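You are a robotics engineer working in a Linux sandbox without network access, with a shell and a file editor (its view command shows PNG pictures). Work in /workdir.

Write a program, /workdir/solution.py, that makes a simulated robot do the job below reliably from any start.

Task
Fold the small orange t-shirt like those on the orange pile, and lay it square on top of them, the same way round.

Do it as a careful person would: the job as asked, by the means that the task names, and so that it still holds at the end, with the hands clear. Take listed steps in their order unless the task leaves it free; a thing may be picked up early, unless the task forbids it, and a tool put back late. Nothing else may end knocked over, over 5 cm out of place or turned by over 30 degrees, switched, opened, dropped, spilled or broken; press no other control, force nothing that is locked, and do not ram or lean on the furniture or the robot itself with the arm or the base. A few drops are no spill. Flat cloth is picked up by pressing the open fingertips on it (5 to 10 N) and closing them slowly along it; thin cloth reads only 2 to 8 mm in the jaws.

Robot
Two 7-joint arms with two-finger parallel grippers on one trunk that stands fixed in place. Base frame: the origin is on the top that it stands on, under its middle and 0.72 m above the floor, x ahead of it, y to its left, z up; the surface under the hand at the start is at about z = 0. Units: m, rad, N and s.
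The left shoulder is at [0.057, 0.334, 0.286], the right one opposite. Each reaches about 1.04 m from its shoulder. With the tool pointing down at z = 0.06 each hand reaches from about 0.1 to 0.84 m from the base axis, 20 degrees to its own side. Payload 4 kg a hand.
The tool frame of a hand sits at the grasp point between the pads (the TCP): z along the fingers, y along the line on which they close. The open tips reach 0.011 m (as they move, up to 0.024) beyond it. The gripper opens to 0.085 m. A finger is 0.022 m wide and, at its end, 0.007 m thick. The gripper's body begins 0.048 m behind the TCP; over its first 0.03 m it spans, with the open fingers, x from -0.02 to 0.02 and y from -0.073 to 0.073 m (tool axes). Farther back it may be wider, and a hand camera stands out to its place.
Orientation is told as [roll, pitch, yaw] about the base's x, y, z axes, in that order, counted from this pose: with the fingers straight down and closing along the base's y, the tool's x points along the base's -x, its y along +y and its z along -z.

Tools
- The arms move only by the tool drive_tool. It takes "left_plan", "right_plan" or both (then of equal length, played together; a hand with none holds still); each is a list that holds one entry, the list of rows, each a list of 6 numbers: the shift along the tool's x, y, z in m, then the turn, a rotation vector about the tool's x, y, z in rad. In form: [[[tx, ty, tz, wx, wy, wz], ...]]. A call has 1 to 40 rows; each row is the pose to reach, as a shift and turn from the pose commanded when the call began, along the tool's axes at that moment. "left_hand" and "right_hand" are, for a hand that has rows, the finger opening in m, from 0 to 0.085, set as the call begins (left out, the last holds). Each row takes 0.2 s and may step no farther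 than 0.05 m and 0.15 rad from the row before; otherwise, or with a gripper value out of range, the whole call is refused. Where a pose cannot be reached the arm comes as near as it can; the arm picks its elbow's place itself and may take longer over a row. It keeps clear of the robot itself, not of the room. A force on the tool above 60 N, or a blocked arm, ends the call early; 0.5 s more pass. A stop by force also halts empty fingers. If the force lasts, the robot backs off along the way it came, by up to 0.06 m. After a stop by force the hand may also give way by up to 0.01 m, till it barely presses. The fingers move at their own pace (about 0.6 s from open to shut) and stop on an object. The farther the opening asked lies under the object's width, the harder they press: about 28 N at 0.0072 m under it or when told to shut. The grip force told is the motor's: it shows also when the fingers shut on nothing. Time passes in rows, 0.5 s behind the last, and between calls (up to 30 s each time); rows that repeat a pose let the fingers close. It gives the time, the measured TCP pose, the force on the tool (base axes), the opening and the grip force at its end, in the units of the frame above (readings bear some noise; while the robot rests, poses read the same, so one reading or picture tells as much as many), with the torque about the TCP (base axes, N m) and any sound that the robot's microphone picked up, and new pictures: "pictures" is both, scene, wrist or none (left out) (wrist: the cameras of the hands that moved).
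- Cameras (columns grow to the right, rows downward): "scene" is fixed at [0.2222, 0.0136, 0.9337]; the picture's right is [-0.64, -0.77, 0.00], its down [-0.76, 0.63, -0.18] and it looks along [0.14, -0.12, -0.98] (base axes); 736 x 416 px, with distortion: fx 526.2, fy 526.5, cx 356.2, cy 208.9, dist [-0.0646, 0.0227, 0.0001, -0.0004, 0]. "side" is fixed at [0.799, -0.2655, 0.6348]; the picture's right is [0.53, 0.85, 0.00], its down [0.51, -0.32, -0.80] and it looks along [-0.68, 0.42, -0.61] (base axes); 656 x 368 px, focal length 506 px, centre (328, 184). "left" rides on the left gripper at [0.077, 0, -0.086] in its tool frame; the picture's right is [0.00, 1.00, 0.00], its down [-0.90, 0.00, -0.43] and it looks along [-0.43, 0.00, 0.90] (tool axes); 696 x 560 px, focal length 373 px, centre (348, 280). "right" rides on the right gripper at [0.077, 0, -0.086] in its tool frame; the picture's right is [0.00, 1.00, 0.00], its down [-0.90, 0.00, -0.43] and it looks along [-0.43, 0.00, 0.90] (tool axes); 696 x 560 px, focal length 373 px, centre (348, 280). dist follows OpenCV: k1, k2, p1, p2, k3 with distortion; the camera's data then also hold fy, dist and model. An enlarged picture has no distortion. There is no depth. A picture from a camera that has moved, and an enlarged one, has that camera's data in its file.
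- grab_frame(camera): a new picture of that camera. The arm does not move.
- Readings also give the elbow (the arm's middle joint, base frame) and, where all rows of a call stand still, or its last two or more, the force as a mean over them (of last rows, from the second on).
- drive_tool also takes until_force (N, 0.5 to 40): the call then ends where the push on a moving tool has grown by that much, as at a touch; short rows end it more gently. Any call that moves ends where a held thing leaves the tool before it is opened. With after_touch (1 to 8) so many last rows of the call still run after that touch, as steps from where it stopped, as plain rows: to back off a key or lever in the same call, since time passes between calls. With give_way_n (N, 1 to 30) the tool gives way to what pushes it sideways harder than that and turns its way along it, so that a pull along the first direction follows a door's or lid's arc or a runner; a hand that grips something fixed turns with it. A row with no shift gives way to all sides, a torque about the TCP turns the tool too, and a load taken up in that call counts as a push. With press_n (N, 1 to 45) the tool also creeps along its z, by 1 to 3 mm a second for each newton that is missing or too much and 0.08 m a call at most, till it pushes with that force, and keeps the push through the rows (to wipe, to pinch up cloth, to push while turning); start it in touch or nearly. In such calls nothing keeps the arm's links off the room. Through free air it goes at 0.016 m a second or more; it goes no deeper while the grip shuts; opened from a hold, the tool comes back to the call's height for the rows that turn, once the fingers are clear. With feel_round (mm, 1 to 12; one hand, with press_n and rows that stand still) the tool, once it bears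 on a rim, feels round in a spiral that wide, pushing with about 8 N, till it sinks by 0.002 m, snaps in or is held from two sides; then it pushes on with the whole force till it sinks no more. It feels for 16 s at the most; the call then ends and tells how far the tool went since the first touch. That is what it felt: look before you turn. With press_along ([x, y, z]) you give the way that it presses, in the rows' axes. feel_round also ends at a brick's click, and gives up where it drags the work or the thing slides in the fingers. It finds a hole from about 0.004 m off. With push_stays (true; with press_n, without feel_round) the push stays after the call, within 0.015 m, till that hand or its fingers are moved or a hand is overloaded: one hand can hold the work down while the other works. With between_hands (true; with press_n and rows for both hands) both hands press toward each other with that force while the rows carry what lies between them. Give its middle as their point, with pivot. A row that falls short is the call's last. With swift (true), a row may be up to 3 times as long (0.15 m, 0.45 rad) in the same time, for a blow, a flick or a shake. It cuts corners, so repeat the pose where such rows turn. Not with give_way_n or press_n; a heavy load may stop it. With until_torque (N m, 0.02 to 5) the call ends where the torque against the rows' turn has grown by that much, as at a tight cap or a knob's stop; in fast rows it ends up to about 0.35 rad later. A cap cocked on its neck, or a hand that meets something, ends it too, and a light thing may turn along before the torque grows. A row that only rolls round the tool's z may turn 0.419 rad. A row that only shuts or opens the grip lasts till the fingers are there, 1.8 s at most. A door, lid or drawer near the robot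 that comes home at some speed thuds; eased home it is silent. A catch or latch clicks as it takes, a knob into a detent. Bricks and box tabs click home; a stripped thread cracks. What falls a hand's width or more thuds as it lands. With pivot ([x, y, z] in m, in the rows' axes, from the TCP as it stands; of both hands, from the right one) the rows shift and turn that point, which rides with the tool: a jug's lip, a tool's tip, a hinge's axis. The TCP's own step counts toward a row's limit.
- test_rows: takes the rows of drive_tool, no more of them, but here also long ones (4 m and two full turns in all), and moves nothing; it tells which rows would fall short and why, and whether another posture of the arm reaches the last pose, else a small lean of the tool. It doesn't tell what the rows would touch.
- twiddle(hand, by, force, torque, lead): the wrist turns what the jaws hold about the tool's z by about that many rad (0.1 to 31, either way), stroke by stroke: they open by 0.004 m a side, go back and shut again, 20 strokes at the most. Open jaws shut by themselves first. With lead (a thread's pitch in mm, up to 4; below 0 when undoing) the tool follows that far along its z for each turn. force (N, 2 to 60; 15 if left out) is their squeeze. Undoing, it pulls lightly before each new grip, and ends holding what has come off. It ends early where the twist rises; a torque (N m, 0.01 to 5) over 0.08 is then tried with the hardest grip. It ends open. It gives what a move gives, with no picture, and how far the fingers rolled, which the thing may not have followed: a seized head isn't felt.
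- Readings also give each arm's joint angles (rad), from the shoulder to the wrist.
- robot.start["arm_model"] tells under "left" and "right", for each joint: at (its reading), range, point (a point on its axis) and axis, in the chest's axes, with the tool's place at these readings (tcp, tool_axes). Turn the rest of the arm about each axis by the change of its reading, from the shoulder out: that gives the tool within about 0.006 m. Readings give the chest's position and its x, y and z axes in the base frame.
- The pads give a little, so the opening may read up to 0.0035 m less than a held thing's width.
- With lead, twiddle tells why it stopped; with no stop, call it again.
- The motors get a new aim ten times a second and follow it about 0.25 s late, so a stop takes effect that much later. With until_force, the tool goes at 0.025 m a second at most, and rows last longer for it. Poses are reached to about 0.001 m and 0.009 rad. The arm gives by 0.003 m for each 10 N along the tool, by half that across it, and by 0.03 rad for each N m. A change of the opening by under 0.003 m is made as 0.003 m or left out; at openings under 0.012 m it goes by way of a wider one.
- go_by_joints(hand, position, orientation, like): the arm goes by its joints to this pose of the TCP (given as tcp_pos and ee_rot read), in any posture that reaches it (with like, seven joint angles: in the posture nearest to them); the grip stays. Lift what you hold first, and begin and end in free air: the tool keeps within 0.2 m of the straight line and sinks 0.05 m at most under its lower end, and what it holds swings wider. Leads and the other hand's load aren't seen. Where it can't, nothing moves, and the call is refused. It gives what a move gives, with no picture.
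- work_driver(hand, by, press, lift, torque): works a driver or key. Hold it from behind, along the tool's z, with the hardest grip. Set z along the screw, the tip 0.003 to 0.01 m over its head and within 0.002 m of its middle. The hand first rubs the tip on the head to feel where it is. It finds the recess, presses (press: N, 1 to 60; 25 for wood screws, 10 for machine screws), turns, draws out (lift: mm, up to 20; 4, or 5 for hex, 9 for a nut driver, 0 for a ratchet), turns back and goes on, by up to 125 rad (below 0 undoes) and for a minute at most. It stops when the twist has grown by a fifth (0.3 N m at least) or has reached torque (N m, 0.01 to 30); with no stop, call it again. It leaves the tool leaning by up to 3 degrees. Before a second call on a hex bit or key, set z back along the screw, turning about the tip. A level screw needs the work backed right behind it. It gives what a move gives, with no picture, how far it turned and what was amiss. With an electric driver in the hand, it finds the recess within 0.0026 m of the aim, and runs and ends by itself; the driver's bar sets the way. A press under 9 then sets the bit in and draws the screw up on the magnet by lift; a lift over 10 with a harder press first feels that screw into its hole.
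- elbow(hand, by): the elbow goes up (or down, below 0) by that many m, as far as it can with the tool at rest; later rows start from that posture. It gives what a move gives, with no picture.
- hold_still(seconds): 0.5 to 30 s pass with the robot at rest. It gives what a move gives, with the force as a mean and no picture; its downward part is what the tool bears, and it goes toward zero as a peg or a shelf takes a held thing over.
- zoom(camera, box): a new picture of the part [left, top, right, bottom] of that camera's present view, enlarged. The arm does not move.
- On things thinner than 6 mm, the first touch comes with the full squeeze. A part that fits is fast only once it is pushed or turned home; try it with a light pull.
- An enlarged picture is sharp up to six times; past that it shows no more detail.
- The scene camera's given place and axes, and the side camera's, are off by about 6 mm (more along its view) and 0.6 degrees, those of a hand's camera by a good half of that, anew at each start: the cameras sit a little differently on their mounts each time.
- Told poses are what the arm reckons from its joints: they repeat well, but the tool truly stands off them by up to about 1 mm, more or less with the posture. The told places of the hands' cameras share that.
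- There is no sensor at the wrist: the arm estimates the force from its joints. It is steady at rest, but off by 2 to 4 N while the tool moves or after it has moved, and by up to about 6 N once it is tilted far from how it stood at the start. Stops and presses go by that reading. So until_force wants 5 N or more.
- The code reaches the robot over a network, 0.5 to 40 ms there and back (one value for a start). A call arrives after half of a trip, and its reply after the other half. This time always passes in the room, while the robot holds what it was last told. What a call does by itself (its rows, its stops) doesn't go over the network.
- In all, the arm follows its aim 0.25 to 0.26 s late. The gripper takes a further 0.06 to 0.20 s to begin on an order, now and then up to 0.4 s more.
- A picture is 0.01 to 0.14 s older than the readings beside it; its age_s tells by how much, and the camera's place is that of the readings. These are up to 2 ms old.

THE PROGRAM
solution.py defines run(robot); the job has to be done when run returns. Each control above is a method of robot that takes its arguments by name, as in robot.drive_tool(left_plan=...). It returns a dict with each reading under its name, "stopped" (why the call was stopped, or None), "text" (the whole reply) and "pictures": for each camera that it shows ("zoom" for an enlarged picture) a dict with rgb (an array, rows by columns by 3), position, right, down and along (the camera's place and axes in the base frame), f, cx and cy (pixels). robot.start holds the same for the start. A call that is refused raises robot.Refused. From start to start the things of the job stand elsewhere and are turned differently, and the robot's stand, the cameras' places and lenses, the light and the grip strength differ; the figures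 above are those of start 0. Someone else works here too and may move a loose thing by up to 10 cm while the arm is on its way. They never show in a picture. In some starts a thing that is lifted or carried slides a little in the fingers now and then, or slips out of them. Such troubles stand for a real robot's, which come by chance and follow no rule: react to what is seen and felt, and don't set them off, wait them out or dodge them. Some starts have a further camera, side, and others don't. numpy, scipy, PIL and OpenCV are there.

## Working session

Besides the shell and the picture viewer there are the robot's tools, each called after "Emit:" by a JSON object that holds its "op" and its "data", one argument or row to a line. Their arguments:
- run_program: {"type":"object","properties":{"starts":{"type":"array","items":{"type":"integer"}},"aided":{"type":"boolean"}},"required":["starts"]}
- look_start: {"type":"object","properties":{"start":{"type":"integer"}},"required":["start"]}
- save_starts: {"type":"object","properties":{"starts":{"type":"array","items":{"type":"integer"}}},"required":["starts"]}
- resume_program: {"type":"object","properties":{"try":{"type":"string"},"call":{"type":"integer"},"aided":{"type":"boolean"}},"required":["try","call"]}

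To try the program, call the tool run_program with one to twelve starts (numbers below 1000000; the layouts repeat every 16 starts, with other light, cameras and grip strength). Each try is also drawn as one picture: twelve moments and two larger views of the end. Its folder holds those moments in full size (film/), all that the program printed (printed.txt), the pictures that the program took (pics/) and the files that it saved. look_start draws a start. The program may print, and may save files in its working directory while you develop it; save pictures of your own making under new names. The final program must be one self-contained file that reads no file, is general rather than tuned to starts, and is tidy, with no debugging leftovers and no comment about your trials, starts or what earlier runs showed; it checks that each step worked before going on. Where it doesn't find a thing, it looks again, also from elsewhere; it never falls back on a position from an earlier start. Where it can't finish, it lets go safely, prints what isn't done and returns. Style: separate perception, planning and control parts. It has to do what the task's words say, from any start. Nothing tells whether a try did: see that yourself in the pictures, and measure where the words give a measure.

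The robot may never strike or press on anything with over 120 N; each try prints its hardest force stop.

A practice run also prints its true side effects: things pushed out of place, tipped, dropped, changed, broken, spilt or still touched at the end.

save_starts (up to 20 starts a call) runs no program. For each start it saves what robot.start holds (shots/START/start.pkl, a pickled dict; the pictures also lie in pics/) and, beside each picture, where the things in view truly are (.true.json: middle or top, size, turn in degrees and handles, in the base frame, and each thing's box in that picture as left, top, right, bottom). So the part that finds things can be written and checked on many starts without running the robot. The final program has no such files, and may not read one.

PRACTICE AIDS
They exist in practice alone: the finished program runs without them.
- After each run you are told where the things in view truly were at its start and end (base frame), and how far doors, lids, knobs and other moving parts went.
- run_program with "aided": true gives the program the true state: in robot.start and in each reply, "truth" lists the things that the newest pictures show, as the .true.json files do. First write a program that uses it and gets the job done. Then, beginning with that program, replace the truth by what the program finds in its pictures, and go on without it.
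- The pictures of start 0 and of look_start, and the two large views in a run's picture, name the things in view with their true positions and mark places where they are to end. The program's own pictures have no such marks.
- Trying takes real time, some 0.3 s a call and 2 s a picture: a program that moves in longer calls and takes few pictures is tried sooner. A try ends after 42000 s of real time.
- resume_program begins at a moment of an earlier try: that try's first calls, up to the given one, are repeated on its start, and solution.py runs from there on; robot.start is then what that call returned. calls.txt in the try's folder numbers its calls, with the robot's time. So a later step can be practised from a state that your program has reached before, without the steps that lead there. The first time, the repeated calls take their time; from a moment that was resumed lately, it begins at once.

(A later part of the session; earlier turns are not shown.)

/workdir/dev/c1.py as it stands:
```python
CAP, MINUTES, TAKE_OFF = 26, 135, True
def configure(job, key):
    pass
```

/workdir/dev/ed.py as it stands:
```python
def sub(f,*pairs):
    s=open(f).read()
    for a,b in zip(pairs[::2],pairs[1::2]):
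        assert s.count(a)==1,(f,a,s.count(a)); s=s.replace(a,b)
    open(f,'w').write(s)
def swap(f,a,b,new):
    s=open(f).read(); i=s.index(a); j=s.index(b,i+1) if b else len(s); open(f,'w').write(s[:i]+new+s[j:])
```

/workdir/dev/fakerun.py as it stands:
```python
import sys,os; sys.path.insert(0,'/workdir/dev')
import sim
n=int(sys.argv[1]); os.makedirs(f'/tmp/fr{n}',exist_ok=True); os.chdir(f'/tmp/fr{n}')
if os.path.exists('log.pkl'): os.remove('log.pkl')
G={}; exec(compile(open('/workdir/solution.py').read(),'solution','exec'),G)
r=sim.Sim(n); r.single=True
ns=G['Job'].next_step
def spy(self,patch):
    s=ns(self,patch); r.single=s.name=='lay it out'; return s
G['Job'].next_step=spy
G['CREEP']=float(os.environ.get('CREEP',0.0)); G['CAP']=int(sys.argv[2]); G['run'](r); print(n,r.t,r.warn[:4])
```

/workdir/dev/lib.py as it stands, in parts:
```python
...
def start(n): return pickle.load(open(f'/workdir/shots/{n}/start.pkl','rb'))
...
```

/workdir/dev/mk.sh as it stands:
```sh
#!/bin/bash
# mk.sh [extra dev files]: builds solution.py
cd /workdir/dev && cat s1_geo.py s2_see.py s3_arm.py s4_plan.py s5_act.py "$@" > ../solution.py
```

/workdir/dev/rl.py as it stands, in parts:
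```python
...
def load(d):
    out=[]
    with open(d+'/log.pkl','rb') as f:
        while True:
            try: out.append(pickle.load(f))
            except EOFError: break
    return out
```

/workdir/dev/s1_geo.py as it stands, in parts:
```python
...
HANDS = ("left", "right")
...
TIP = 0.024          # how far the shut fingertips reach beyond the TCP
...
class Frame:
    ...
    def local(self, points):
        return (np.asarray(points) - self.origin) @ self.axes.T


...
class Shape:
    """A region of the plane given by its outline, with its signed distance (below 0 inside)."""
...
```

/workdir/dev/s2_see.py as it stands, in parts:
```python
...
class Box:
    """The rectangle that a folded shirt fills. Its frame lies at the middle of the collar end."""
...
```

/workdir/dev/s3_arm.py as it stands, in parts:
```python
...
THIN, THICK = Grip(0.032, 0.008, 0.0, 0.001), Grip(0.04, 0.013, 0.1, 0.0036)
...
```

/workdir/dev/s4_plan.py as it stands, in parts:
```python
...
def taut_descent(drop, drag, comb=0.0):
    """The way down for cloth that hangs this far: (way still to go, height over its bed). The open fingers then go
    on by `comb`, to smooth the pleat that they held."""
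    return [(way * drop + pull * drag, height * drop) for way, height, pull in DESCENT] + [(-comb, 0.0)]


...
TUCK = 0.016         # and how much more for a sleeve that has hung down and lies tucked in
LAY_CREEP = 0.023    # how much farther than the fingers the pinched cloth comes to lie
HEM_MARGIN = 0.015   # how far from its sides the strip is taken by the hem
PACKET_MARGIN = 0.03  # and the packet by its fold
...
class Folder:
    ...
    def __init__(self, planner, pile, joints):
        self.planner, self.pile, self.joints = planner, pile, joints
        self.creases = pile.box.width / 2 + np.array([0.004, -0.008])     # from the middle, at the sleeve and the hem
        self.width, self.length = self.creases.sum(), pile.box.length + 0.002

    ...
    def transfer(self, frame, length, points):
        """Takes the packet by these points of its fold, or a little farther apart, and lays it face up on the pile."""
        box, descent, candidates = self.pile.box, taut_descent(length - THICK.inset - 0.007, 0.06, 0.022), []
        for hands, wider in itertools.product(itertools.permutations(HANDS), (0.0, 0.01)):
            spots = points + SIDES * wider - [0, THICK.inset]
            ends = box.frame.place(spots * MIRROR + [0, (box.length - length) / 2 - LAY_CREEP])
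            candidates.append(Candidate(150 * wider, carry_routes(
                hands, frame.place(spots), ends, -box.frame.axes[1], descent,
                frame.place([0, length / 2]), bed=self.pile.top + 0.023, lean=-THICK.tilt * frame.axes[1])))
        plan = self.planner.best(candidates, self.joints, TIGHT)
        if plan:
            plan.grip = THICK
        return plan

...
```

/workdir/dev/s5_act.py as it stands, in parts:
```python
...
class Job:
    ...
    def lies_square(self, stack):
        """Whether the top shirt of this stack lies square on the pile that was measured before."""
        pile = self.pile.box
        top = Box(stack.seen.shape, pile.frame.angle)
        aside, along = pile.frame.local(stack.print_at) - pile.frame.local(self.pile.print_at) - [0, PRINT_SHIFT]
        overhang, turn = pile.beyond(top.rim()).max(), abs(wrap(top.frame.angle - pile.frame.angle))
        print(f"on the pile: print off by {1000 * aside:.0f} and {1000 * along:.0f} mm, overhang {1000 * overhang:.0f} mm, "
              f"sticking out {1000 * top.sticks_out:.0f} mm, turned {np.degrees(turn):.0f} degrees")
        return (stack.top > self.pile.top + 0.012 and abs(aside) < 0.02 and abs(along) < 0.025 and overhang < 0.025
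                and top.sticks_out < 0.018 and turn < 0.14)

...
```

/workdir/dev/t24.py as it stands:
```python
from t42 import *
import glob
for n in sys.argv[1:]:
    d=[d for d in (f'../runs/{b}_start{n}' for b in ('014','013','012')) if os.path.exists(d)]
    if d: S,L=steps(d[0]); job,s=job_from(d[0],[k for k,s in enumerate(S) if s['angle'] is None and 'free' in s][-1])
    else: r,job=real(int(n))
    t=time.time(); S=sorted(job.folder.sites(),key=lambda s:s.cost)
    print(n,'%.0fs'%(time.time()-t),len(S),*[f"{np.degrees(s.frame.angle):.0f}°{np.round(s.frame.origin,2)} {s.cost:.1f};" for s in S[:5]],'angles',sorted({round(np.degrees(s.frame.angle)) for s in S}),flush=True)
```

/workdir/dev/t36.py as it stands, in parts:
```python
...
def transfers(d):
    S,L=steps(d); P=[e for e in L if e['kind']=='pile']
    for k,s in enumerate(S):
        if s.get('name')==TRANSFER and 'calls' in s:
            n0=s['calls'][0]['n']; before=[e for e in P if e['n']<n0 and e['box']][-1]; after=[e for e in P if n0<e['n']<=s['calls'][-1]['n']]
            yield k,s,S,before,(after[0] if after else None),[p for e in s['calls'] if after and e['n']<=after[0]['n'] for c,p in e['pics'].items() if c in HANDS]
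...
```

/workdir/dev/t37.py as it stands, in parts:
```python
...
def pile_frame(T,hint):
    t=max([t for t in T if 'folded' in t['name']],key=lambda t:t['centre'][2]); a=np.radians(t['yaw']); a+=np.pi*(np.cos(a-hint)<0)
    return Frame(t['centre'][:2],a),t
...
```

```bash
cd /workdir/dev; export OMP_NUM_THREADS=1 OPENBLAS_NUM_THREADS=1; sed -i 's/abs(aside) < 0.02 and/abs(aside) < 0.018 and/' s5_act.py; echo 'CAP, MINUTES, TAKE_OFF = 30, 140, True
def configure(job, key):
    pass' > c1.py; ./mk.sh wrap.py c1.py; (UP=1 AT=195,.3,.22 timeout 500 python fakerun.py 4 7 > /tmp/a.txt 2>&1 &  timeout 500 python fakerun.py 15 5 > /tmp/b.txt 2>&1; wait); cat /tmp/a.txt /tmp/b.txt; python - <<'E'
from show import *
for n in (32,34,36,38,40,41,44,46):
    L=load(f'../runs/014_start{n}'); e=[e for e in L if e['kind']=='pile' and e['top']>.06][-1]; print(n,round(e['top'],3),[t['top_z'] for t in e['truth'] if 'small' in t['name']],end='; ')
E
```

```text
S | S | H | T | p -2 and 13, o 44, s 51, turned 1 | off | tip | ends
4 240.90674617681236 []
tip | tip | ends | collar | S
15 181.81832158872896 []
32 0.075 [0.083]; 34 0.084 [0.095]; 36 0.081 [0.097]; 38 0.071 [0.088]; 40 0.073 [0.092]; Traceback (most recent call last):
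  File "<stdin>", line 3, in <module>
IndexError: list index out of range
```

```bash
cd /workdir/dev; ls ../runs/014_start36/film | tail -4; python - <<'E'
import cv2,numpy as np
ims=[cv2.imread(f'../runs/014_start{n}/film.png') for n in (32,40)]
print(ims[0].shape); H=ims[0].shape[0]
cv2.imwrite('/workdir/m.png',np.vstack([i[int(H*.55):] for i in ims]))
E
```

```text
08_349s.png
09_415s.png
10_487s.png
11_513s.png
(1000, 1280, 3)
```

View /workdir/m.png

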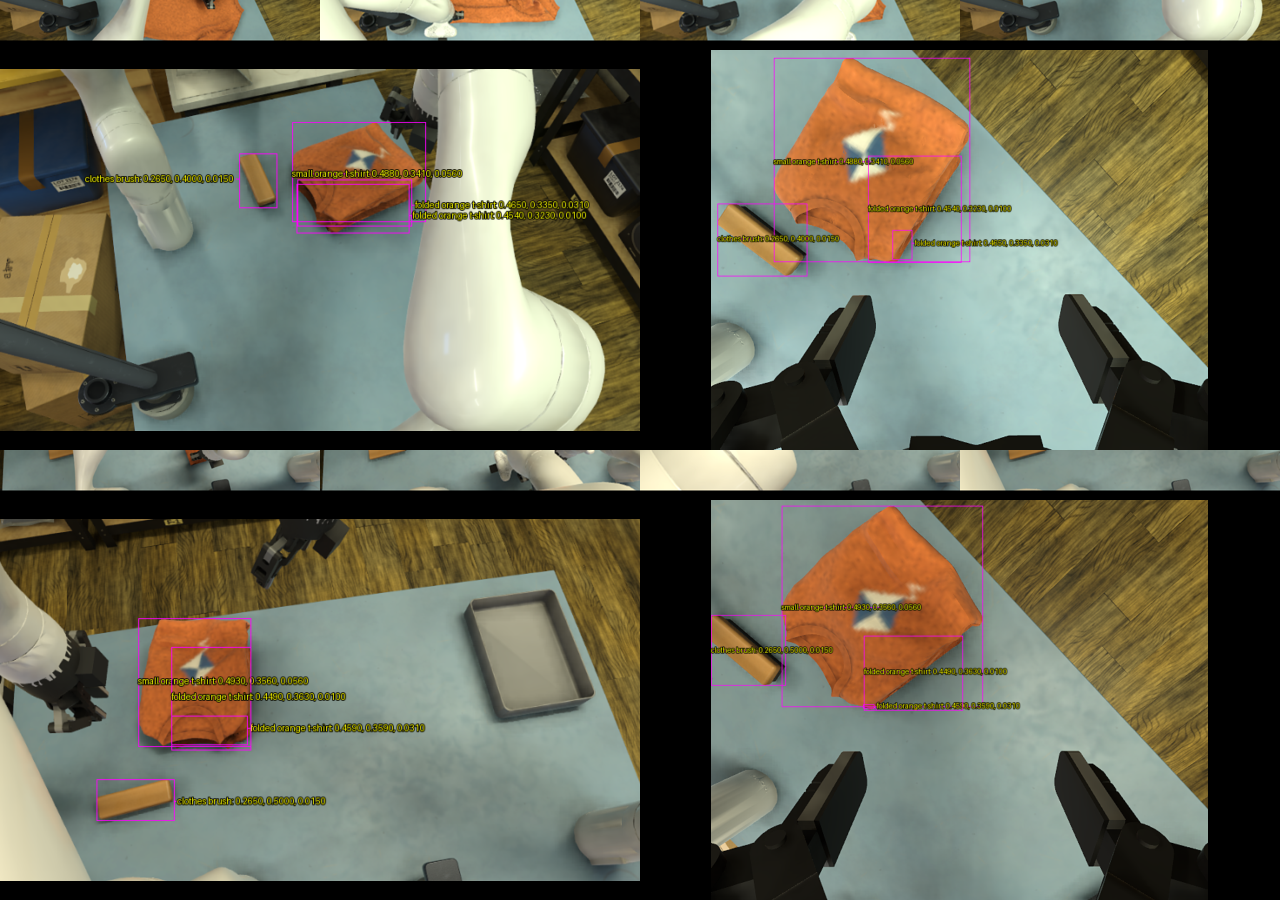

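```bash
cd /workdir/dev; export OMP_NUM_THREADS=1 OPENBLAS_NUM_THREADS=1; cat t37.py | head -30; cat > t63.py <<'E'
"""t63.py batch starts: hem and neck through the transfer"""
from t37 import *
mm=lambda v:np.round(1000*np.asarray(v)).astype(int).tolist()
def small(T): return [t for t in T if 'small' in t['name']][0]
for n in sys.argv[2:]:
    d=f'../runs/{sys.argv[1]}_start{n}'
    for k,s,S,before,after,pics in transfers(d):
        if not after: continue
        b=Box(Shape(s['outline']),s['angle']); m=small(s['truth']); loc=lambda F,p:mm(np.r_[F.local(np.array(p)[:2]),p[2]])
        print(n,'packet len',mm(b.length),'hem',[loc(b.frame,p) for p in m['own_corners'][:2]],'neck',loc(b.frame,m['neck']),'top',mm(m['top_z']))
        F,t=pile_frame(after['truth'],before['box'][1])
        for e in s['calls']:
            r=e['r']; T=[t for t in r.get('truth') or [] if 'small' in t['name']]
            if T and e['pics'] and r['left_width']<.02 and e['name']=='drive_tool':
                m=T[0]; print('    tips',[loc(F,np.array(r[h+'_tcp_pos'])-[0,0,TIP]) for h in HANDS][0],'w',mm([r[h+'_width']*10 for h in HANDS]),'hem',[loc(F,p) for p in m['own_corners'][:2]],'neck',loc(F,m['neck']),'mid',loc(F,m['centre']))
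        m=small(after['truth']); print('    end hem',[loc(F,p) for p in m['own_corners'][:2]],'neck',loc(F,m['neck']),'mid',loc(F,m['centre']),'top',mm(m['top_z']))
E
python t63.py 014 32 34 36 38 40 41 44 46
```

```text
"""t37.py batch starts: truth in the frame of the top pile shirt after each first transfer"""
from t36 import *
def pile_frame(T,hint):
    t=max([t for t in T if 'folded' in t['name']],key=lambda t:t['centre'][2]); a=np.radians(t['yaw']); a+=np.pi*(np.cos(a-hint)<0)
    return Frame(t['centre'][:2],a),t
if __name__=='__main__':
  for i,n in enumerate(sys.argv[2:]):
    for k,s,S,before,after,pics in transfers(f'../runs/{sys.argv[1]}_start{n}'):
        if not after: continue
        T0=load(f'../runs/{sys.argv[1]}_start{n}')[0]['r']['truth']; F,t=pile_frame(T0,before['box'][1] if n!='1' else -np.pi/2); m=[t for t in after['truth'] if 'small' in t['name']][0]
        B=Frame(*before['box'][:2]); w,l=before['box'][2:4]; mm=lambda v:np.round(1000*np.asarray(v)).astype(int).tolist()
        print(n,'MEAS mid',mm(F.local(B.place([0,l/2]))),'%.0f°'%np.degrees(wrap(B.angle-F.angle)),mm([w,l,before['top']]),'print',mm(F.local(before['print_at'])),'| SHIRT mid',mm(F.local(m['centre'][:2])),'corners',mm(F.local(np.array(m['corners'])[:,:2])),'topz',m['top_z'],'neck',mm(F.local(m['neck'][:2])),'print',mm(F.local(after['print_at'])),'top',mm(after['top']),'rel',[mm(F.local(r[-1,:2])) for r in s['routes'].values()])
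32 packet len 223 hem [[-36, 35, 7], [16, 24, 4]] neck [0, 12, 2] top 38
    tips [-65, -179, 307] w [68, 68] hem [[47, -166, 140], [-41, -165, 125]] neck [-7, -205, 105] mid [-1, -176, 224]
    tips [-65, 83, 68] w [68, 68] hem [[54, -32, 48], [-48, -63, 47]] neck [-7, -102, 43] mid [-1, 21, 58]
    end hem [[55, -32, 48], [-49, -64, 47]] neck [-8, -103, 43] mid [-1, 24, 56] top 83
34 packet len 231 hem [[-29, 43, 6], [13, 45, 5]] neck [6, 17, 2] top 38
    tips [-67, -174, 329] w [67, 64] hem [[43, -167, 154], [-45, -169, 155]] neck [-23, -195, 117] mid [-5, -175, 241]
    tips [-63, 96, 81] w [67, 64] hem [[55, 4, 47], [-52, -7, 46]] neck [-22, -96, 43] mid [-1, 40, 59]
    end hem [[55, 4, 47], [-52, -7, 46]] neck [-22, -96, 43] mid [-2, 45, 58] top 95
36 packet len 231 hem [[-2, 48, 18], [27, 37, 15]] neck [3, 11, 2] top 43
    tips [-47, -178, 322] w [60, 72] hem [[-5, -171, 163], [-43, -170, 155]] neck [-22, -233, 116] mid [-13, -181, 237]
    tips [-52, 94, 74] w [60, 67] hem [[2, 4, 44], [-58, 15, 47]] neck [-19, -103, 43] mid [-15, 39, 59]
    end hem [[2, 4, 44], [-57, 15, 47]] neck [-20, -103, 43] mid [-15, 42, 59] top 97
38 packet len 228 hem [[3, 40, 5], [29, 39, 7]] neck [-5, 12, 2] top 37
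    tips [-72, -173, 318] w [57, 65] hem [[14, -161, 144], [-45, -167, 146]] neck [7, -182, 105] mid [-3, -169, 232]
    tips [-81, 95, 74] w [57, 65] hem [[9, -27, 44], [-69, -21, 46]] neck [7, -96, 43] mid [-12, 36, 58]
    end hem [[9, -27, 44], [-69, -22, 46]] neck [7, -96, 43] mid [-12, 39, 57] top 88
40 packet len 232 hem [[-8, 54, 6], [30, 39, 9]] neck [10, 13, 2] top 41
    tips [-62, -180, 321] w [61, 65] hem [[24, -164, 157], [-49, -163, 148]] neck [-14, -196, 108] mid [-3, -178, 233]
    tips [-63, 91, 73] w [61, 65] hem [[36, -9, 45], [-50, -17, 48]] neck [-10, -104, 43] mid [-2, 31, 58]
    end hem [[35, -9, 45], [-50, -17, 48]] neck [-11, -104, 43] mid [-2, 34, 56] top 92
41 packet len 231 hem [[-20, 42, 21], [23, 45, 22]] neck [5, 7, 2] top 41
    tips [-60, -183, 317] w [60, 55] hem [[28, -154, 157], [-55, -155, 145]] neck [-11, -203, 98] mid [-2, -179, 229]
    tips [-62, 88, 69] w [60, 55] hem [[37, -7, 51], [-51, -10, 45]] neck [-12, -117, 40] mid [-1, 26, 56]
    end hem [[37, -7, 51], [-51, -10, 45]] neck [-12, -117, 40] mid [-1, 29, 55] top 93
44 packet len 218 hem [[-29, 25, 4], [22, 19, 16]] neck [-3, 13, 2] top 39
    tips [-68, -171, 299] w [72, 76] hem [[41, -156, 131], [-49, -157, 118]] neck [-3, -182, 97] mid [1, -169, 219]
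    tips [-67, 86, 65] w [72, 76] hem [[41, -34, 48], [-59, -55, 47]] neck [-1, -98, 43] mid [3, 22, 57]
    end hem [[41, -34, 48], [-59, -55, 46]] neck [3, -95, 43] mid [2, 27, 56] top 76
46 packet len 231 hem [[-9, 54, 7], [32, 52, 11]] neck [-7, 11, 2] top 37
    tips [-74, -180, 320] w [61, 65] hem [[35, -167, 154], [-53, -172, 155]] neck [10, -193, 103] mid [0, -179, 228]
    tips [-68, 89, 73] w [61, 65] hem [[36, -10, 49], [-77, -10, 51]] neck [15, -112, 43] mid [0, 25, 56]
    end hem [[36, -10, 49], [-77, -10, 51]] neck [15, -112, 43] mid [-1, 29, 55] top 90
```

```bash
cd /workdir/dev; export OMP_NUM_THREADS=1 OPENBLAS_NUM_THREADS=1; cat > e21.py <<'E'
from ed import *
sub('s4_plan.py',
'LAY_CREEP = 0.023  ','LAY_CREEP = 0.02   ',
'''HEM_MARGIN = 0.015 ''','''HEM_SHORT, PACKET_DRAG = 0.07, 0.07      # how much shorter than the packet its hem's layer hangs, and how far it trails
HEM_MARGIN = 0.015 ''',
'pile.box.length + 0.002','pile.box.length - 0.003',
'''and lays it face up on the pile."""
        box, descent, candidates = self.pile.box, taut_descent(length - THICK.inset - 0.007, 0.06, 0.022), []
''','''and lays it face up on the pile.
        The way down is that for the hem's layer, which is the shorter one and comes to lie underneath."""
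        box, descent, candidates = self.pile.box, taut_descent(length - HEM_SHORT, PACKET_DRAG, 0.022), []
        descent.insert(0, (descent[0][0] + 0.02, length - 0.012))
''',
'bed=self.pile.top + 0.023','bed=self.pile.top + 0.02')
E
python e21.py; python - <<'E'
from lib import *
V={1013:0,1023:3,1022:0,1026:1,1003:2,1025:3,1011:0,1015:1,1018:2,1005:1,1008:0,1017:2}
K={int(round(start(n)["left_tcp_pos"][0]*1e4))+int(round(start(n)["right_tcp_pos"][2]*1e4)):v for n,v in V.items()}; assert len(K)==12
open('c2.py','w').write(f'''CAP, MINUTES, TAKE_OFF = 30, 140, True
def configure(job, key):
    global HEM_SHORT, PACKET_DRAG
    K = {K}
    v = K[min(K, key=lambda k: abs(k - key))]
    HEM_SHORT, PACKET_DRAG = [(0.07, 0.07), (0.085, 0.09), (0.07, 0.10), (0.085, 0.055)][v]
    print("V%d" % v)
''')
for hs,dr in [(0.07, 0.07), (0.085, 0.09), (0.07, 0.10), (0.085, 0.055)]: print([(round(w,3),round(h+.032,3)) for w,h in taut_descent(.222-hs,dr)][:6])
print(sorted(K))
E
./mk.sh wrap.py c2.py; UP=1 AT=195,.3,.22 timeout 500 python fakerun.py 4 5; python t24.py 47 37 46 34
```

```text
[(0.222, 0.19), (0.188, 0.175), (0.148, 0.155), (0.093, 0.128), (0.032, 0.079), (0.007, 0.046)]
[(0.227, 0.174), (0.193, 0.161), (0.152, 0.143), (0.095, 0.118), (0.034, 0.074), (0.008, 0.044)]
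[(0.252, 0.19), (0.214, 0.175), (0.169, 0.155), (0.106, 0.128), (0.038, 0.079), (0.009, 0.046)]
[(0.192, 0.174), (0.162, 0.161), (0.128, 0.143), (0.081, 0.118), (0.028, 0.074), (0.006, 0.044)]
[6863, 6913, 6941, 7039, 7272, 7308, 7418, 7571, 7776, 7818, 8031, 8115]
V0 | S | S | H | T | p 27 and 34, o 42, s 21, turned 4 | off
4 190.6433100577852 []
47 144s 15 180°[0.24 0.32] 15.2; 188°[0.22 0.34] 15.2; 202°[0.16 0.32] 16.5; 195°[0.2  0.34] 16.9; 38°[ 0.36 -0.08] 19.5; angles [30, 38, 45, 112, 120, 128, 172, 180, 188, 195, 202, 210]
37 109s 16 45°[ 0.62 -0.44] 9.9; 52°[ 0.64 -0.42] 10.5; 52°[ 0.6 -0.4] 11.1; 52°[ 0.6  -0.36] 12.9; 60°[ 0.6  -0.36] 13.1; angles [0, 45, 52, 60, 68, 75, 330, 338, 345, 352]
46 97s 16 98°[0.56 0.06] 3.7; 90°[0.56 0.  ] 4.1; 180°[0.34 0.24] 4.7; 195°[0.3  0.24] 4.8; 188°[0.3  0.24] 4.9; angles [0, 7, 22, 90, 98, 172, 180, 188, 195, 345, 352]
34 69s 16 98°[0.56 0.08] 3.0; 195°[0.28 0.28] 4.1; 188°[0.32 0.28] 4.2; 188°[0.28 0.28] 5.6; 195°[0.24 0.28] 5.9; angles [30, 38, 45, 90, 98, 105, 112, 188, 195, 202, 352]
```

```bash
cd /workdir; ls; wc -l dev/s*.py solution.py; cat dev/c2.py
```

```text
__pycache__
dev
m.png
m1.png
m2.png
m3.png
m_left.png
m_right.png
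m_scene.png
m_side.png
pics
runs
shots
solution.py
start0
   195 dev/s1_geo.py
   364 dev/s2_see.py
   377 dev/s3_arm.py
   300 dev/s4_plan.py
   468 dev/s5_act.py
    32 dev/show.py
   137 dev/sim.py
    10 dev/sq.py
     3 dev/stack.py
  1807 solution.py
  3693 total
CAP, MINUTES, TAKE_OFF = 30, 140, True
def configure(job, key):
    global HEM_SHORT, PACKET_DRAG
    K = {7418: 0, 7571: 3, 6913: 0, 8031: 1, 8115: 2, 7272: 3, 7039: 0, 7776: 1, 7308: 2, 6941: 1, 7818: 0, 6863: 2}
    v = K[min(K, key=lambda k: abs(k - key))]
    HEM_SHORT, PACKET_DRAG = [(0.07, 0.07), (0.085, 0.09), (0.07, 0.10), (0.085, 0.055)][v]
    print("V%d" % v)
```

Emit:
{"op": "run_program", "data": {
  "starts": [1013,1023,1022,1026,1003,1025,1011,1015,1018,1005,1008,1017],
  "aided": true
}}

```text
start 1013: the program ran to its end; ended at 825 s after 217 calls; force stops 0; side effects: kite tee is still touched; picture: runs/018_start1013/film.png
truly, at the start (base frame, m): small orange t-shirt middle [0.078, -0.176, 0.026], its own corners (two of the hem, then the upper outer ends) [[0.096, -0.173, 0.001], [0.039, -0.139, 0.001], [0.002, -0.118, 0.005], [0.171, -0.209, 0.001]], the middle of its top edge [0.022, -0.075, 0.001], 24% lying open; clothes brush middle [0.449, -0.4, 0.015], turned -39.0 degrees; folded orange t-shirt middle [0.221, -0.466, 0.031], turned -47.0 degrees; folded orange t-shirt middle [0.227, -0.458, 0.01], turned -50.0 degrees; leaflet middle [0.83, -0.726, 0.153], turned -45.0 degrees
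truly, at the end (base frame, m): small orange t-shirt middle [0.218, -0.122, 0.004], its own corners (two of the hem, then the upper outer ends) [[0.155, 0.154, 0.002], [0.439, 0.023, 0.004], [0.347, -0.299, 0.001], [0.001, -0.127, 0.001]], the middle of its top edge [0.143, -0.3, 0.002], 94% lying open
V0 | tip | tip | ends | collar | ! hands did not get over the cloth | collar | ! hands did not get over the cloth | tip | ends | collar | hem | S | S | tip | ends | tip | ends | collar | hem | collar

start 1023: the program ran to its end; ended at 424 s after 120 calls; force stops 0; side effects: none; picture: runs/018_start1023/film.png
truly, at the start (base frame, m): small orange t-shirt middle [0.189, 0.106, 0.026], its own corners (two of the hem, then the upper outer ends) [[0.17, 0.11, 0.001], [0.212, 0.057, 0.001], [0.238, 0.025, 0.005], [0.114, 0.171, 0.001]], the middle of its top edge [0.204, -0.008, 0.001], 24% lying open; folded orange t-shirt middle [0.304, 0.544, 0.031], turned 92.0 degrees; folded orange t-shirt middle [0.294, 0.539, 0.01], turned 89.0 degrees; grey returns basket middle [0.285, -0.25, 0.025], turned 90.0 degrees; clothes brush middle [0.115, 0.55, 0.015], turned 96.0 degrees
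truly, at the end (base frame, m): small orange t-shirt middle [0.311, 0.549, 0.056], its own corners (two of the hem, then the upper outer ends) [[0.245, 0.52, 0.055], [0.225, 0.616, 0.046], [0.243, 0.527, 0.062], [0.253, 0.538, 0.048]], the middle of its top edge [0.192, 0.55, 0.043], 29% lying open; folded orange t-shirt middle [0.304, 0.544, 0.031], turned 92.0 degrees; folded orange t-shirt middle [0.294, 0.539, 0.01], turned 89.0 degrees; grey returns basket middle [0.285, -0.25, 0.025], turned 90.0 degrees; clothes brush middle [0.115, 0.55, 0.015], turned 96.0 degrees
V3 | tip | tip | ends | collar | S | S | H | T | p -12 and 10, o 17, s 14, turned 1 | DONE

start 1022: the program ran to its end; ended at 645 s after 198 calls; force stops 0; side effects: none; picture: runs/018_start1022/film.png
truly, at the start (base frame, m): small orange t-shirt middle [0.302, 0.05, 0.026], its own corners (two of the hem, then the upper outer ends) [[0.283, 0.05, 0.001], [0.334, 0.007, 0.001], [0.366, -0.02, 0.005], [0.215, 0.098, 0.001]], the middle of its top edge [0.34, -0.059, 0.001], 24% lying open; folded orange t-shirt middle [0.406, 0.399, 0.031], turned 101.0 degrees; folded orange t-shirt middle [0.395, 0.387, 0.01], turned 98.0 degrees; grey returns basket middle [0.385, -0.35, 0.025], turned 90.0 degrees; clothes brush middle [0.215, 0.45, 0.015], turned 96.0 degrees
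truly, at the end (base frame, m): small orange t-shirt middle [0.408, 0.401, 0.055], its own corners (two of the hem, then the upper outer ends) [[0.347, 0.31, 0.044], [0.312, 0.433, 0.053], [0.369, 0.383, 0.059], [0.347, 0.356, 0.063]], the middle of its top edge [0.291, 0.395, 0.042], 31% lying open; folded orange t-shirt middle [0.406, 0.399, 0.031], turned 101.0 degrees; folded orange t-shirt middle [0.395, 0.387, 0.01], turned 98.0 degrees; clothes brush middle [0.215, 0.45, 0.015], turned 96.0 degrees
V0 | tip | tip | ends | tip | tip | ends | collar | collar | hem | collar | hem | S | S | H | T | p -10 and 10, o 17, s 5, turned 1 | DONE

start 1026: the program ran to its end; ended at 349 s after 106 calls; force stops 0; side effects: none; picture: runs/018_start1026/film.png
truly, at the start (base frame, m): small orange t-shirt middle [0.257, 0.065, 0.026], its own corners (two of the hem, then the upper outer ends) [[0.238, 0.066, 0.001], [0.288, 0.022, 0.001], [0.32, -0.006, 0.005], [0.171, 0.115, 0.001]], the middle of its top edge [0.293, -0.044, 0.001], 24% lying open; folded orange t-shirt middle [0.425, 0.42, 0.031], turned 93.0 degrees; folded orange t-shirt middle [0.414, 0.415, 0.01], turned 90.0 degrees; grey returns basket middle [0.385, -0.3, 0.025], turned 90.0 degrees; clothes brush middle [0.215, 0.5, 0.015], turned 96.0 degrees
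truly, at the end (base frame, m): small orange t-shirt middle [0.434, 0.419, 0.055], its own corners (two of the hem, then the upper outer ends) [[0.344, 0.384, 0.049], [0.339, 0.438, 0.049], [0.389, 0.373, 0.054], [0.385, 0.413, 0.057]], the middle of its top edge [0.319, 0.417, 0.043], 27% lying open; folded orange t-shirt middle [0.425, 0.42, 0.031], turned 93.0 degrees; folded orange t-shirt middle [0.414, 0.415, 0.01], turned 90.0 degrees; clothes brush middle [0.215, 0.5, 0.015], turned 96.0 degrees
V1 | tip | tip | ends | collar | S | S | H | T | p 1 and 12, o 5, s 4, turned 1 | DONE

start 1003: the program ran to its end; ended at 727 s after 198 calls; force stops 0; side effects: none; picture: runs/018_start1003/film.png
truly, at the start (base frame, m): small orange t-shirt middle [0.356, 0.048, 0.026], its own corners (two of the hem, then the upper outer ends) [[0.34, 0.058, 0.001], [0.362, -0.005, 0.001], [0.377, -0.045, 0.005], [0.305, 0.133, 0.001]], the middle of its top edge [0.334, -0.065, 0.001], 24% lying open; folded orange t-shirt middle [0.465, 0.29, 0.031], turned 73.0 degrees; folded orange t-shirt middle [0.455, 0.288, 0.01], turned 71.0 degrees; grey returns basket middle [0.435, -0.4, 0.025], turned 90.0 degrees; clothes brush middle [0.265, 0.4, 0.015], turned 96.0 degrees
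truly, at the end (base frame, m): small orange t-shirt middle [0.383, -0.016, 0.009], its own corners (two of the hem, then the upper outer ends) [[0.188, 0.173, 0.002], [0.247, -0.106, 0.017], [0.561, -0.1, 0.022], [0.244, -0.12, 0.005]], the middle of its top edge [0.505, -0.119, 0.002], 50% lying open; clothes brush middle [0.265, 0.4, 0.015], turned 96.0 degrees; folded orange t-shirt middle [0.465, 0.29, 0.031], turned 73.0 degrees; folded orange t-shirt middle [0.455, 0.288, 0.01], turned 71.0 degrees
V2 | tip | tip | ends | tip | ends | collar | S | S | H | T | p -18 and 12, o 10, s 13, turned 0 | off | tip | ends | tip | tip | ends

start 1025: the program ran to its end; ended at 540 s after 152 calls; force stops 0; side effects: none; picture: runs/018_start1025/film.png
truly, at the start (base frame, m): small orange t-shirt middle [0.411, -0.03, 0.026], its own corners (two of the hem, then the upper outer ends) [[0.393, -0.022, 0.001], [0.424, -0.082, 0.001], [0.443, -0.119, 0.005], [0.35, 0.049, 0.001]], the middle of its top edge [0.403, -0.144, 0.001], 24% lying open; folded orange t-shirt middle [0.457, 0.317, 0.031], turned 91.0 degrees; folded orange t-shirt middle [0.447, 0.313, 0.01], turned 88.0 degrees; clothes brush middle [0.265, 0.4, 0.015], turned 96.0 degrees; grey returns basket middle [0.435, -0.4, 0.025], turned 90.0 degrees
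truly, at the end (base frame, m): small orange t-shirt middle [0.463, 0.314, 0.055], its own corners (two of the hem, then the upper outer ends) [[0.401, 0.238, 0.051], [0.399, 0.377, 0.051], [0.417, 0.367, 0.056], [0.408, 0.24, 0.053]], the middle of its top edge [0.337, 0.314, 0.032], 32% lying open; clothes brush middle [0.265, 0.4, 0.015], turned 96.0 degrees; folded orange t-shirt middle [0.457, 0.317, 0.031], turned 91.0 degrees; folded orange t-shirt middle [0.447, 0.313, 0.01], turned 88.0 degrees
V3 | tip | tip | ends | tip | ends | collar | collar | hem | S | S | H | T | p 2 and -5, o 20, s 8, turned 0 | DONE

start 1011: the program ran to its end; ended at 863 s after 238 calls; force stops 0; side effects: none; picture: runs/018_start1011/film.png
truly, at the start (base frame, m): small orange t-shirt middle [0.343, -0.013, 0.026], its own corners (two of the hem, then the upper outer ends) [[0.324, -0.014, 0.001], [0.379, -0.052, 0.001], [0.414, -0.075, 0.005], [0.251, 0.026, 0.001]], the middle of its top edge [0.391, -0.117, 0.001], 24% lying open; grey returns basket middle [0.435, -0.4, 0.025], turned 90.0 degrees; folded orange t-shirt middle [0.46, 0.379, 0.031], turned 84.0 degrees; folded orange t-shirt middle [0.45, 0.382, 0.01], turned 81.0 degrees; clothes brush middle [0.265, 0.4, 0.015], turned 96.0 degrees
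truly, at the end (base frame, m): small orange t-shirt middle [0.474, 0.383, 0.055], its own corners (two of the hem, then the upper outer ends) [[0.387, 0.356, 0.047], [0.399, 0.423, 0.048], [0.422, 0.391, 0.056], [0.418, 0.375, 0.061]], the middle of its top edge [0.355, 0.391, 0.043], 29% lying open; folded orange t-shirt middle [0.46, 0.379, 0.031], turned 84.0 degrees; clothes brush middle [0.265, 0.4, 0.015], turned 96.0 degrees; folded orange t-shirt middle [0.45, 0.382, 0.01], turned 81.0 degrees
V0 | tip | tip | ends | tip | ends | tip | ends | hem | ! pinch caught too little cloth | hem | hem | hem | tip | tip | ends | collar | S | S | H | T | p 0 and 13, o 8, s 4, turned 1 | DONE

start 1015: the program ran to its end; ended at 373 s after 100 calls; force stops 0; side effects: none; picture: runs/018_start1015/film.png
truly, at the start (base frame, m): small orange t-shirt middle [0.333, -0.018, 0.026], its own corners (two of the hem, then the upper outer ends) [[0.318, -0.007, 0.001], [0.331, -0.072, 0.001], [0.339, -0.113, 0.005], [0.295, 0.073, 0.001]], the middle of its top edge [0.294, -0.127, 0.001], 24% lying open; folded orange t-shirt middle [0.474, 0.35, 0.031], turned 90.0 degrees; folded orange t-shirt middle [0.464, 0.347, 0.01], turned 87.0 degrees; grey returns basket middle [0.435, -0.4, 0.025], turned 90.0 degrees; clothes brush middle [0.265, 0.4, 0.015], turned 96.0 degrees
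truly, at the end (base frame, m): small orange t-shirt middle [0.482, 0.343, 0.056], its own corners (two of the hem, then the upper outer ends) [[0.416, 0.283, 0.046], [0.394, 0.367, 0.043], [0.417, 0.425, 0.052], [0.418, 0.269, 0.047]], the middle of its top edge [0.354, 0.361, 0.043], 31% lying open; clothes brush middle [0.265, 0.4, 0.015], turned 96.0 degrees; folded orange t-shirt middle [0.474, 0.35, 0.031], turned 90.0 degrees; folded orange t-shirt middle [0.464, 0.347, 0.01], turned 87.0 degrees
V1 | tip | tip | ends | hem | S | S | H | T | p -14 and 1, o 14, s 9, turned 1 | DONE

start 1018: the program ran to its end; ended at 362 s after 105 calls; force stops 0; side effects: none; picture: runs/018_start1018/film.png
truly, at the start (base frame, m): small orange t-shirt middle [0.359, -0.073, 0.026], its own corners (two of the hem, then the upper outer ends) [[0.341, -0.07, 0.001], [0.384, -0.121, 0.001], [0.411, -0.153, 0.005], [0.282, -0.012, 0.001]], the middle of its top edge [0.379, -0.187, 0.001], 24% lying open; grey returns basket middle [0.435, -0.4, 0.025], turned 90.0 degrees; folded orange t-shirt middle [0.47, 0.328, 0.031], turned 94.0 degrees; folded orange t-shirt middle [0.458, 0.322, 0.01], turned 91.0 degrees; clothes brush middle [0.265, 0.4, 0.015], turned 96.0 degrees
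truly, at the end (base frame, m): small orange t-shirt middle [0.493, 0.326, 0.055], its own corners (two of the hem, then the upper outer ends) [[0.425, 0.253, 0.043], [0.429, 0.372, 0.049], [0.482, 0.374, 0.074], [0.473, 0.312, 0.066]], the middle of its top edge [0.363, 0.322, 0.043], 31% lying open; clothes brush middle [0.265, 0.4, 0.015], turned 96.0 degrees; folded orange t-shirt middle [0.47, 0.328, 0.031], turned 94.0 degrees; folded orange t-shirt middle [0.458, 0.322, 0.01], turned 91.0 degrees
V2 | tip | tip | ends | collar | S | S | H | T | p 2 and 10, o 17, s 12, turned 1 | DONE

start 1005: the program ran to its end; ended at 450 s after 123 calls; force stops 0; side effects: none; picture: runs/018_start1005/film.png
truly, at the start (base frame, m): small orange t-shirt middle [0.347, -0.033, 0.026], its own corners (two of the hem, then the upper outer ends) [[0.329, -0.028, 0.001], [0.366, -0.084, 0.001], [0.389, -0.118, 0.005], [0.277, 0.037, 0.001]], the middle of its top edge [0.353, -0.148, 0.001], 24% lying open; grey returns basket middle [0.435, -0.4, 0.025], turned 90.0 degrees; folded orange t-shirt middle [0.47, 0.376, 0.031], turned 84.0 degrees; folded orange t-shirt middle [0.46, 0.379, 0.01], turned 81.0 degrees; clothes brush middle [0.265, 0.4, 0.015], turned 96.0 degrees
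truly, at the end (base frame, m): small orange t-shirt middle [0.479, 0.377, 0.055], its own corners (two of the hem, then the upper outer ends) [[0.392, 0.339, 0.061], [0.395, 0.444, 0.05], [0.461, 0.392, 0.047], [0.41, 0.288, 0.054]], the middle of its top edge [0.357, 0.394, 0.044], 30% lying open; clothes brush middle [0.265, 0.4, 0.015], turned 96.0 degrees; folded orange t-shirt middle [0.47, 0.376, 0.031], turned 84.0 degrees; folded orange t-shirt middle [0.46, 0.379, 0.01], turned 81.0 degrees
V1 | tip | tip | ends | hem | hem | S | S | H | T | p -6 and 13, o 18, s 9, turned 0 | DONE

start 1008: the program ran to its end; ended at 514 s after 149 calls; force stops 0; side effects: none; picture: runs/018_start1008/film.png
truly, at the start (base frame, m): small orange t-shirt middle [0.353, -0.044, 0.026], its own corners (two of the hem, then the upper outer ends) [[0.336, -0.036, 0.001], [0.362, -0.097, 0.001], [0.38, -0.135, 0.005], [0.297, 0.038, 0.001]], the middle of its top edge [0.338, -0.158, 0.001], 24% lying open; folded orange t-shirt middle [0.465, 0.335, 0.031], turned 102.0 degrees; folded orange t-shirt middle [0.454, 0.323, 0.01], turned 99.0 degrees; grey returns basket middle [0.435, -0.4, 0.025], turned 90.0 degrees; clothes brush middle [0.265, 0.4, 0.015], turned 96.0 degrees
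truly, at the end (base frame, m): small orange t-shirt middle [0.473, 0.332, 0.054], its own corners (two of the hem, then the upper outer ends) [[0.416, 0.253, 0.052], [0.399, 0.342, 0.053], [0.407, 0.352, 0.054], [0.407, 0.307, 0.05]], the middle of its top edge [0.349, 0.307, 0.038], 31% lying open; clothes brush middle [0.265, 0.4, 0.015], turned 96.0 degrees; folded orange t-shirt middle [0.465, 0.335, 0.031], turned 102.0 degrees; folded orange t-shirt middle [0.454, 0.323, 0.01], turned 99.0 degrees
V0 | tip | tip | ends | tip | tip | ends | hem | collar | S | S | H | T | p -1 and -0, o 19, s 12, turned 4 | DONE

start 1017: the program ran to its end; ended at 490 s after 143 calls; force stops 0; side effects: none; picture: runs/018_start1017/film.png
truly, at the start (base frame, m): small orange t-shirt middle [0.299, 0.028, 0.026], its own corners (two of the hem, then the upper outer ends) [[0.282, 0.034, 0.001], [0.317, -0.023, 0.001], [0.339, -0.059, 0.005], [0.232, 0.101, 0.001]], the middle of its top edge [0.302, -0.087, 0.001], 24% lying open; grey returns basket middle [0.335, -0.4, 0.025], turned 90.0 degrees; folded orange t-shirt middle [0.379, 0.429, 0.031], turned 82.0 degrees; folded orange t-shirt middle [0.369, 0.433, 0.01], turned 79.0 degrees
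truly, at the end (base frame, m): small orange t-shirt middle [0.385, 0.427, 0.056], its own corners (two of the hem, then the upper outer ends) [[0.304, 0.415, 0.054], [0.331, 0.489, 0.058], [0.364, 0.505, 0.055], [0.356, 0.403, 0.051]], the middle of its top edge [0.264, 0.43, 0.043], 30% lying open; grey returns basket middle [0.335, -0.4, 0.025], turned 90.0 degrees; folded orange t-shirt middle [0.379, 0.429, 0.031], turned 82.0 degrees; folded orange t-shirt middle [0.369, 0.433, 0.01], turned 79.0 degrees; clothes brush middle [0.165, 0.4, 0.015], turned 96.0 degrees
V2 | tip | tip | ends | tip | ends | collar | hem | S | S | H | T | p 13 and 4, o 8, s 10, turned 1 | DONE
```

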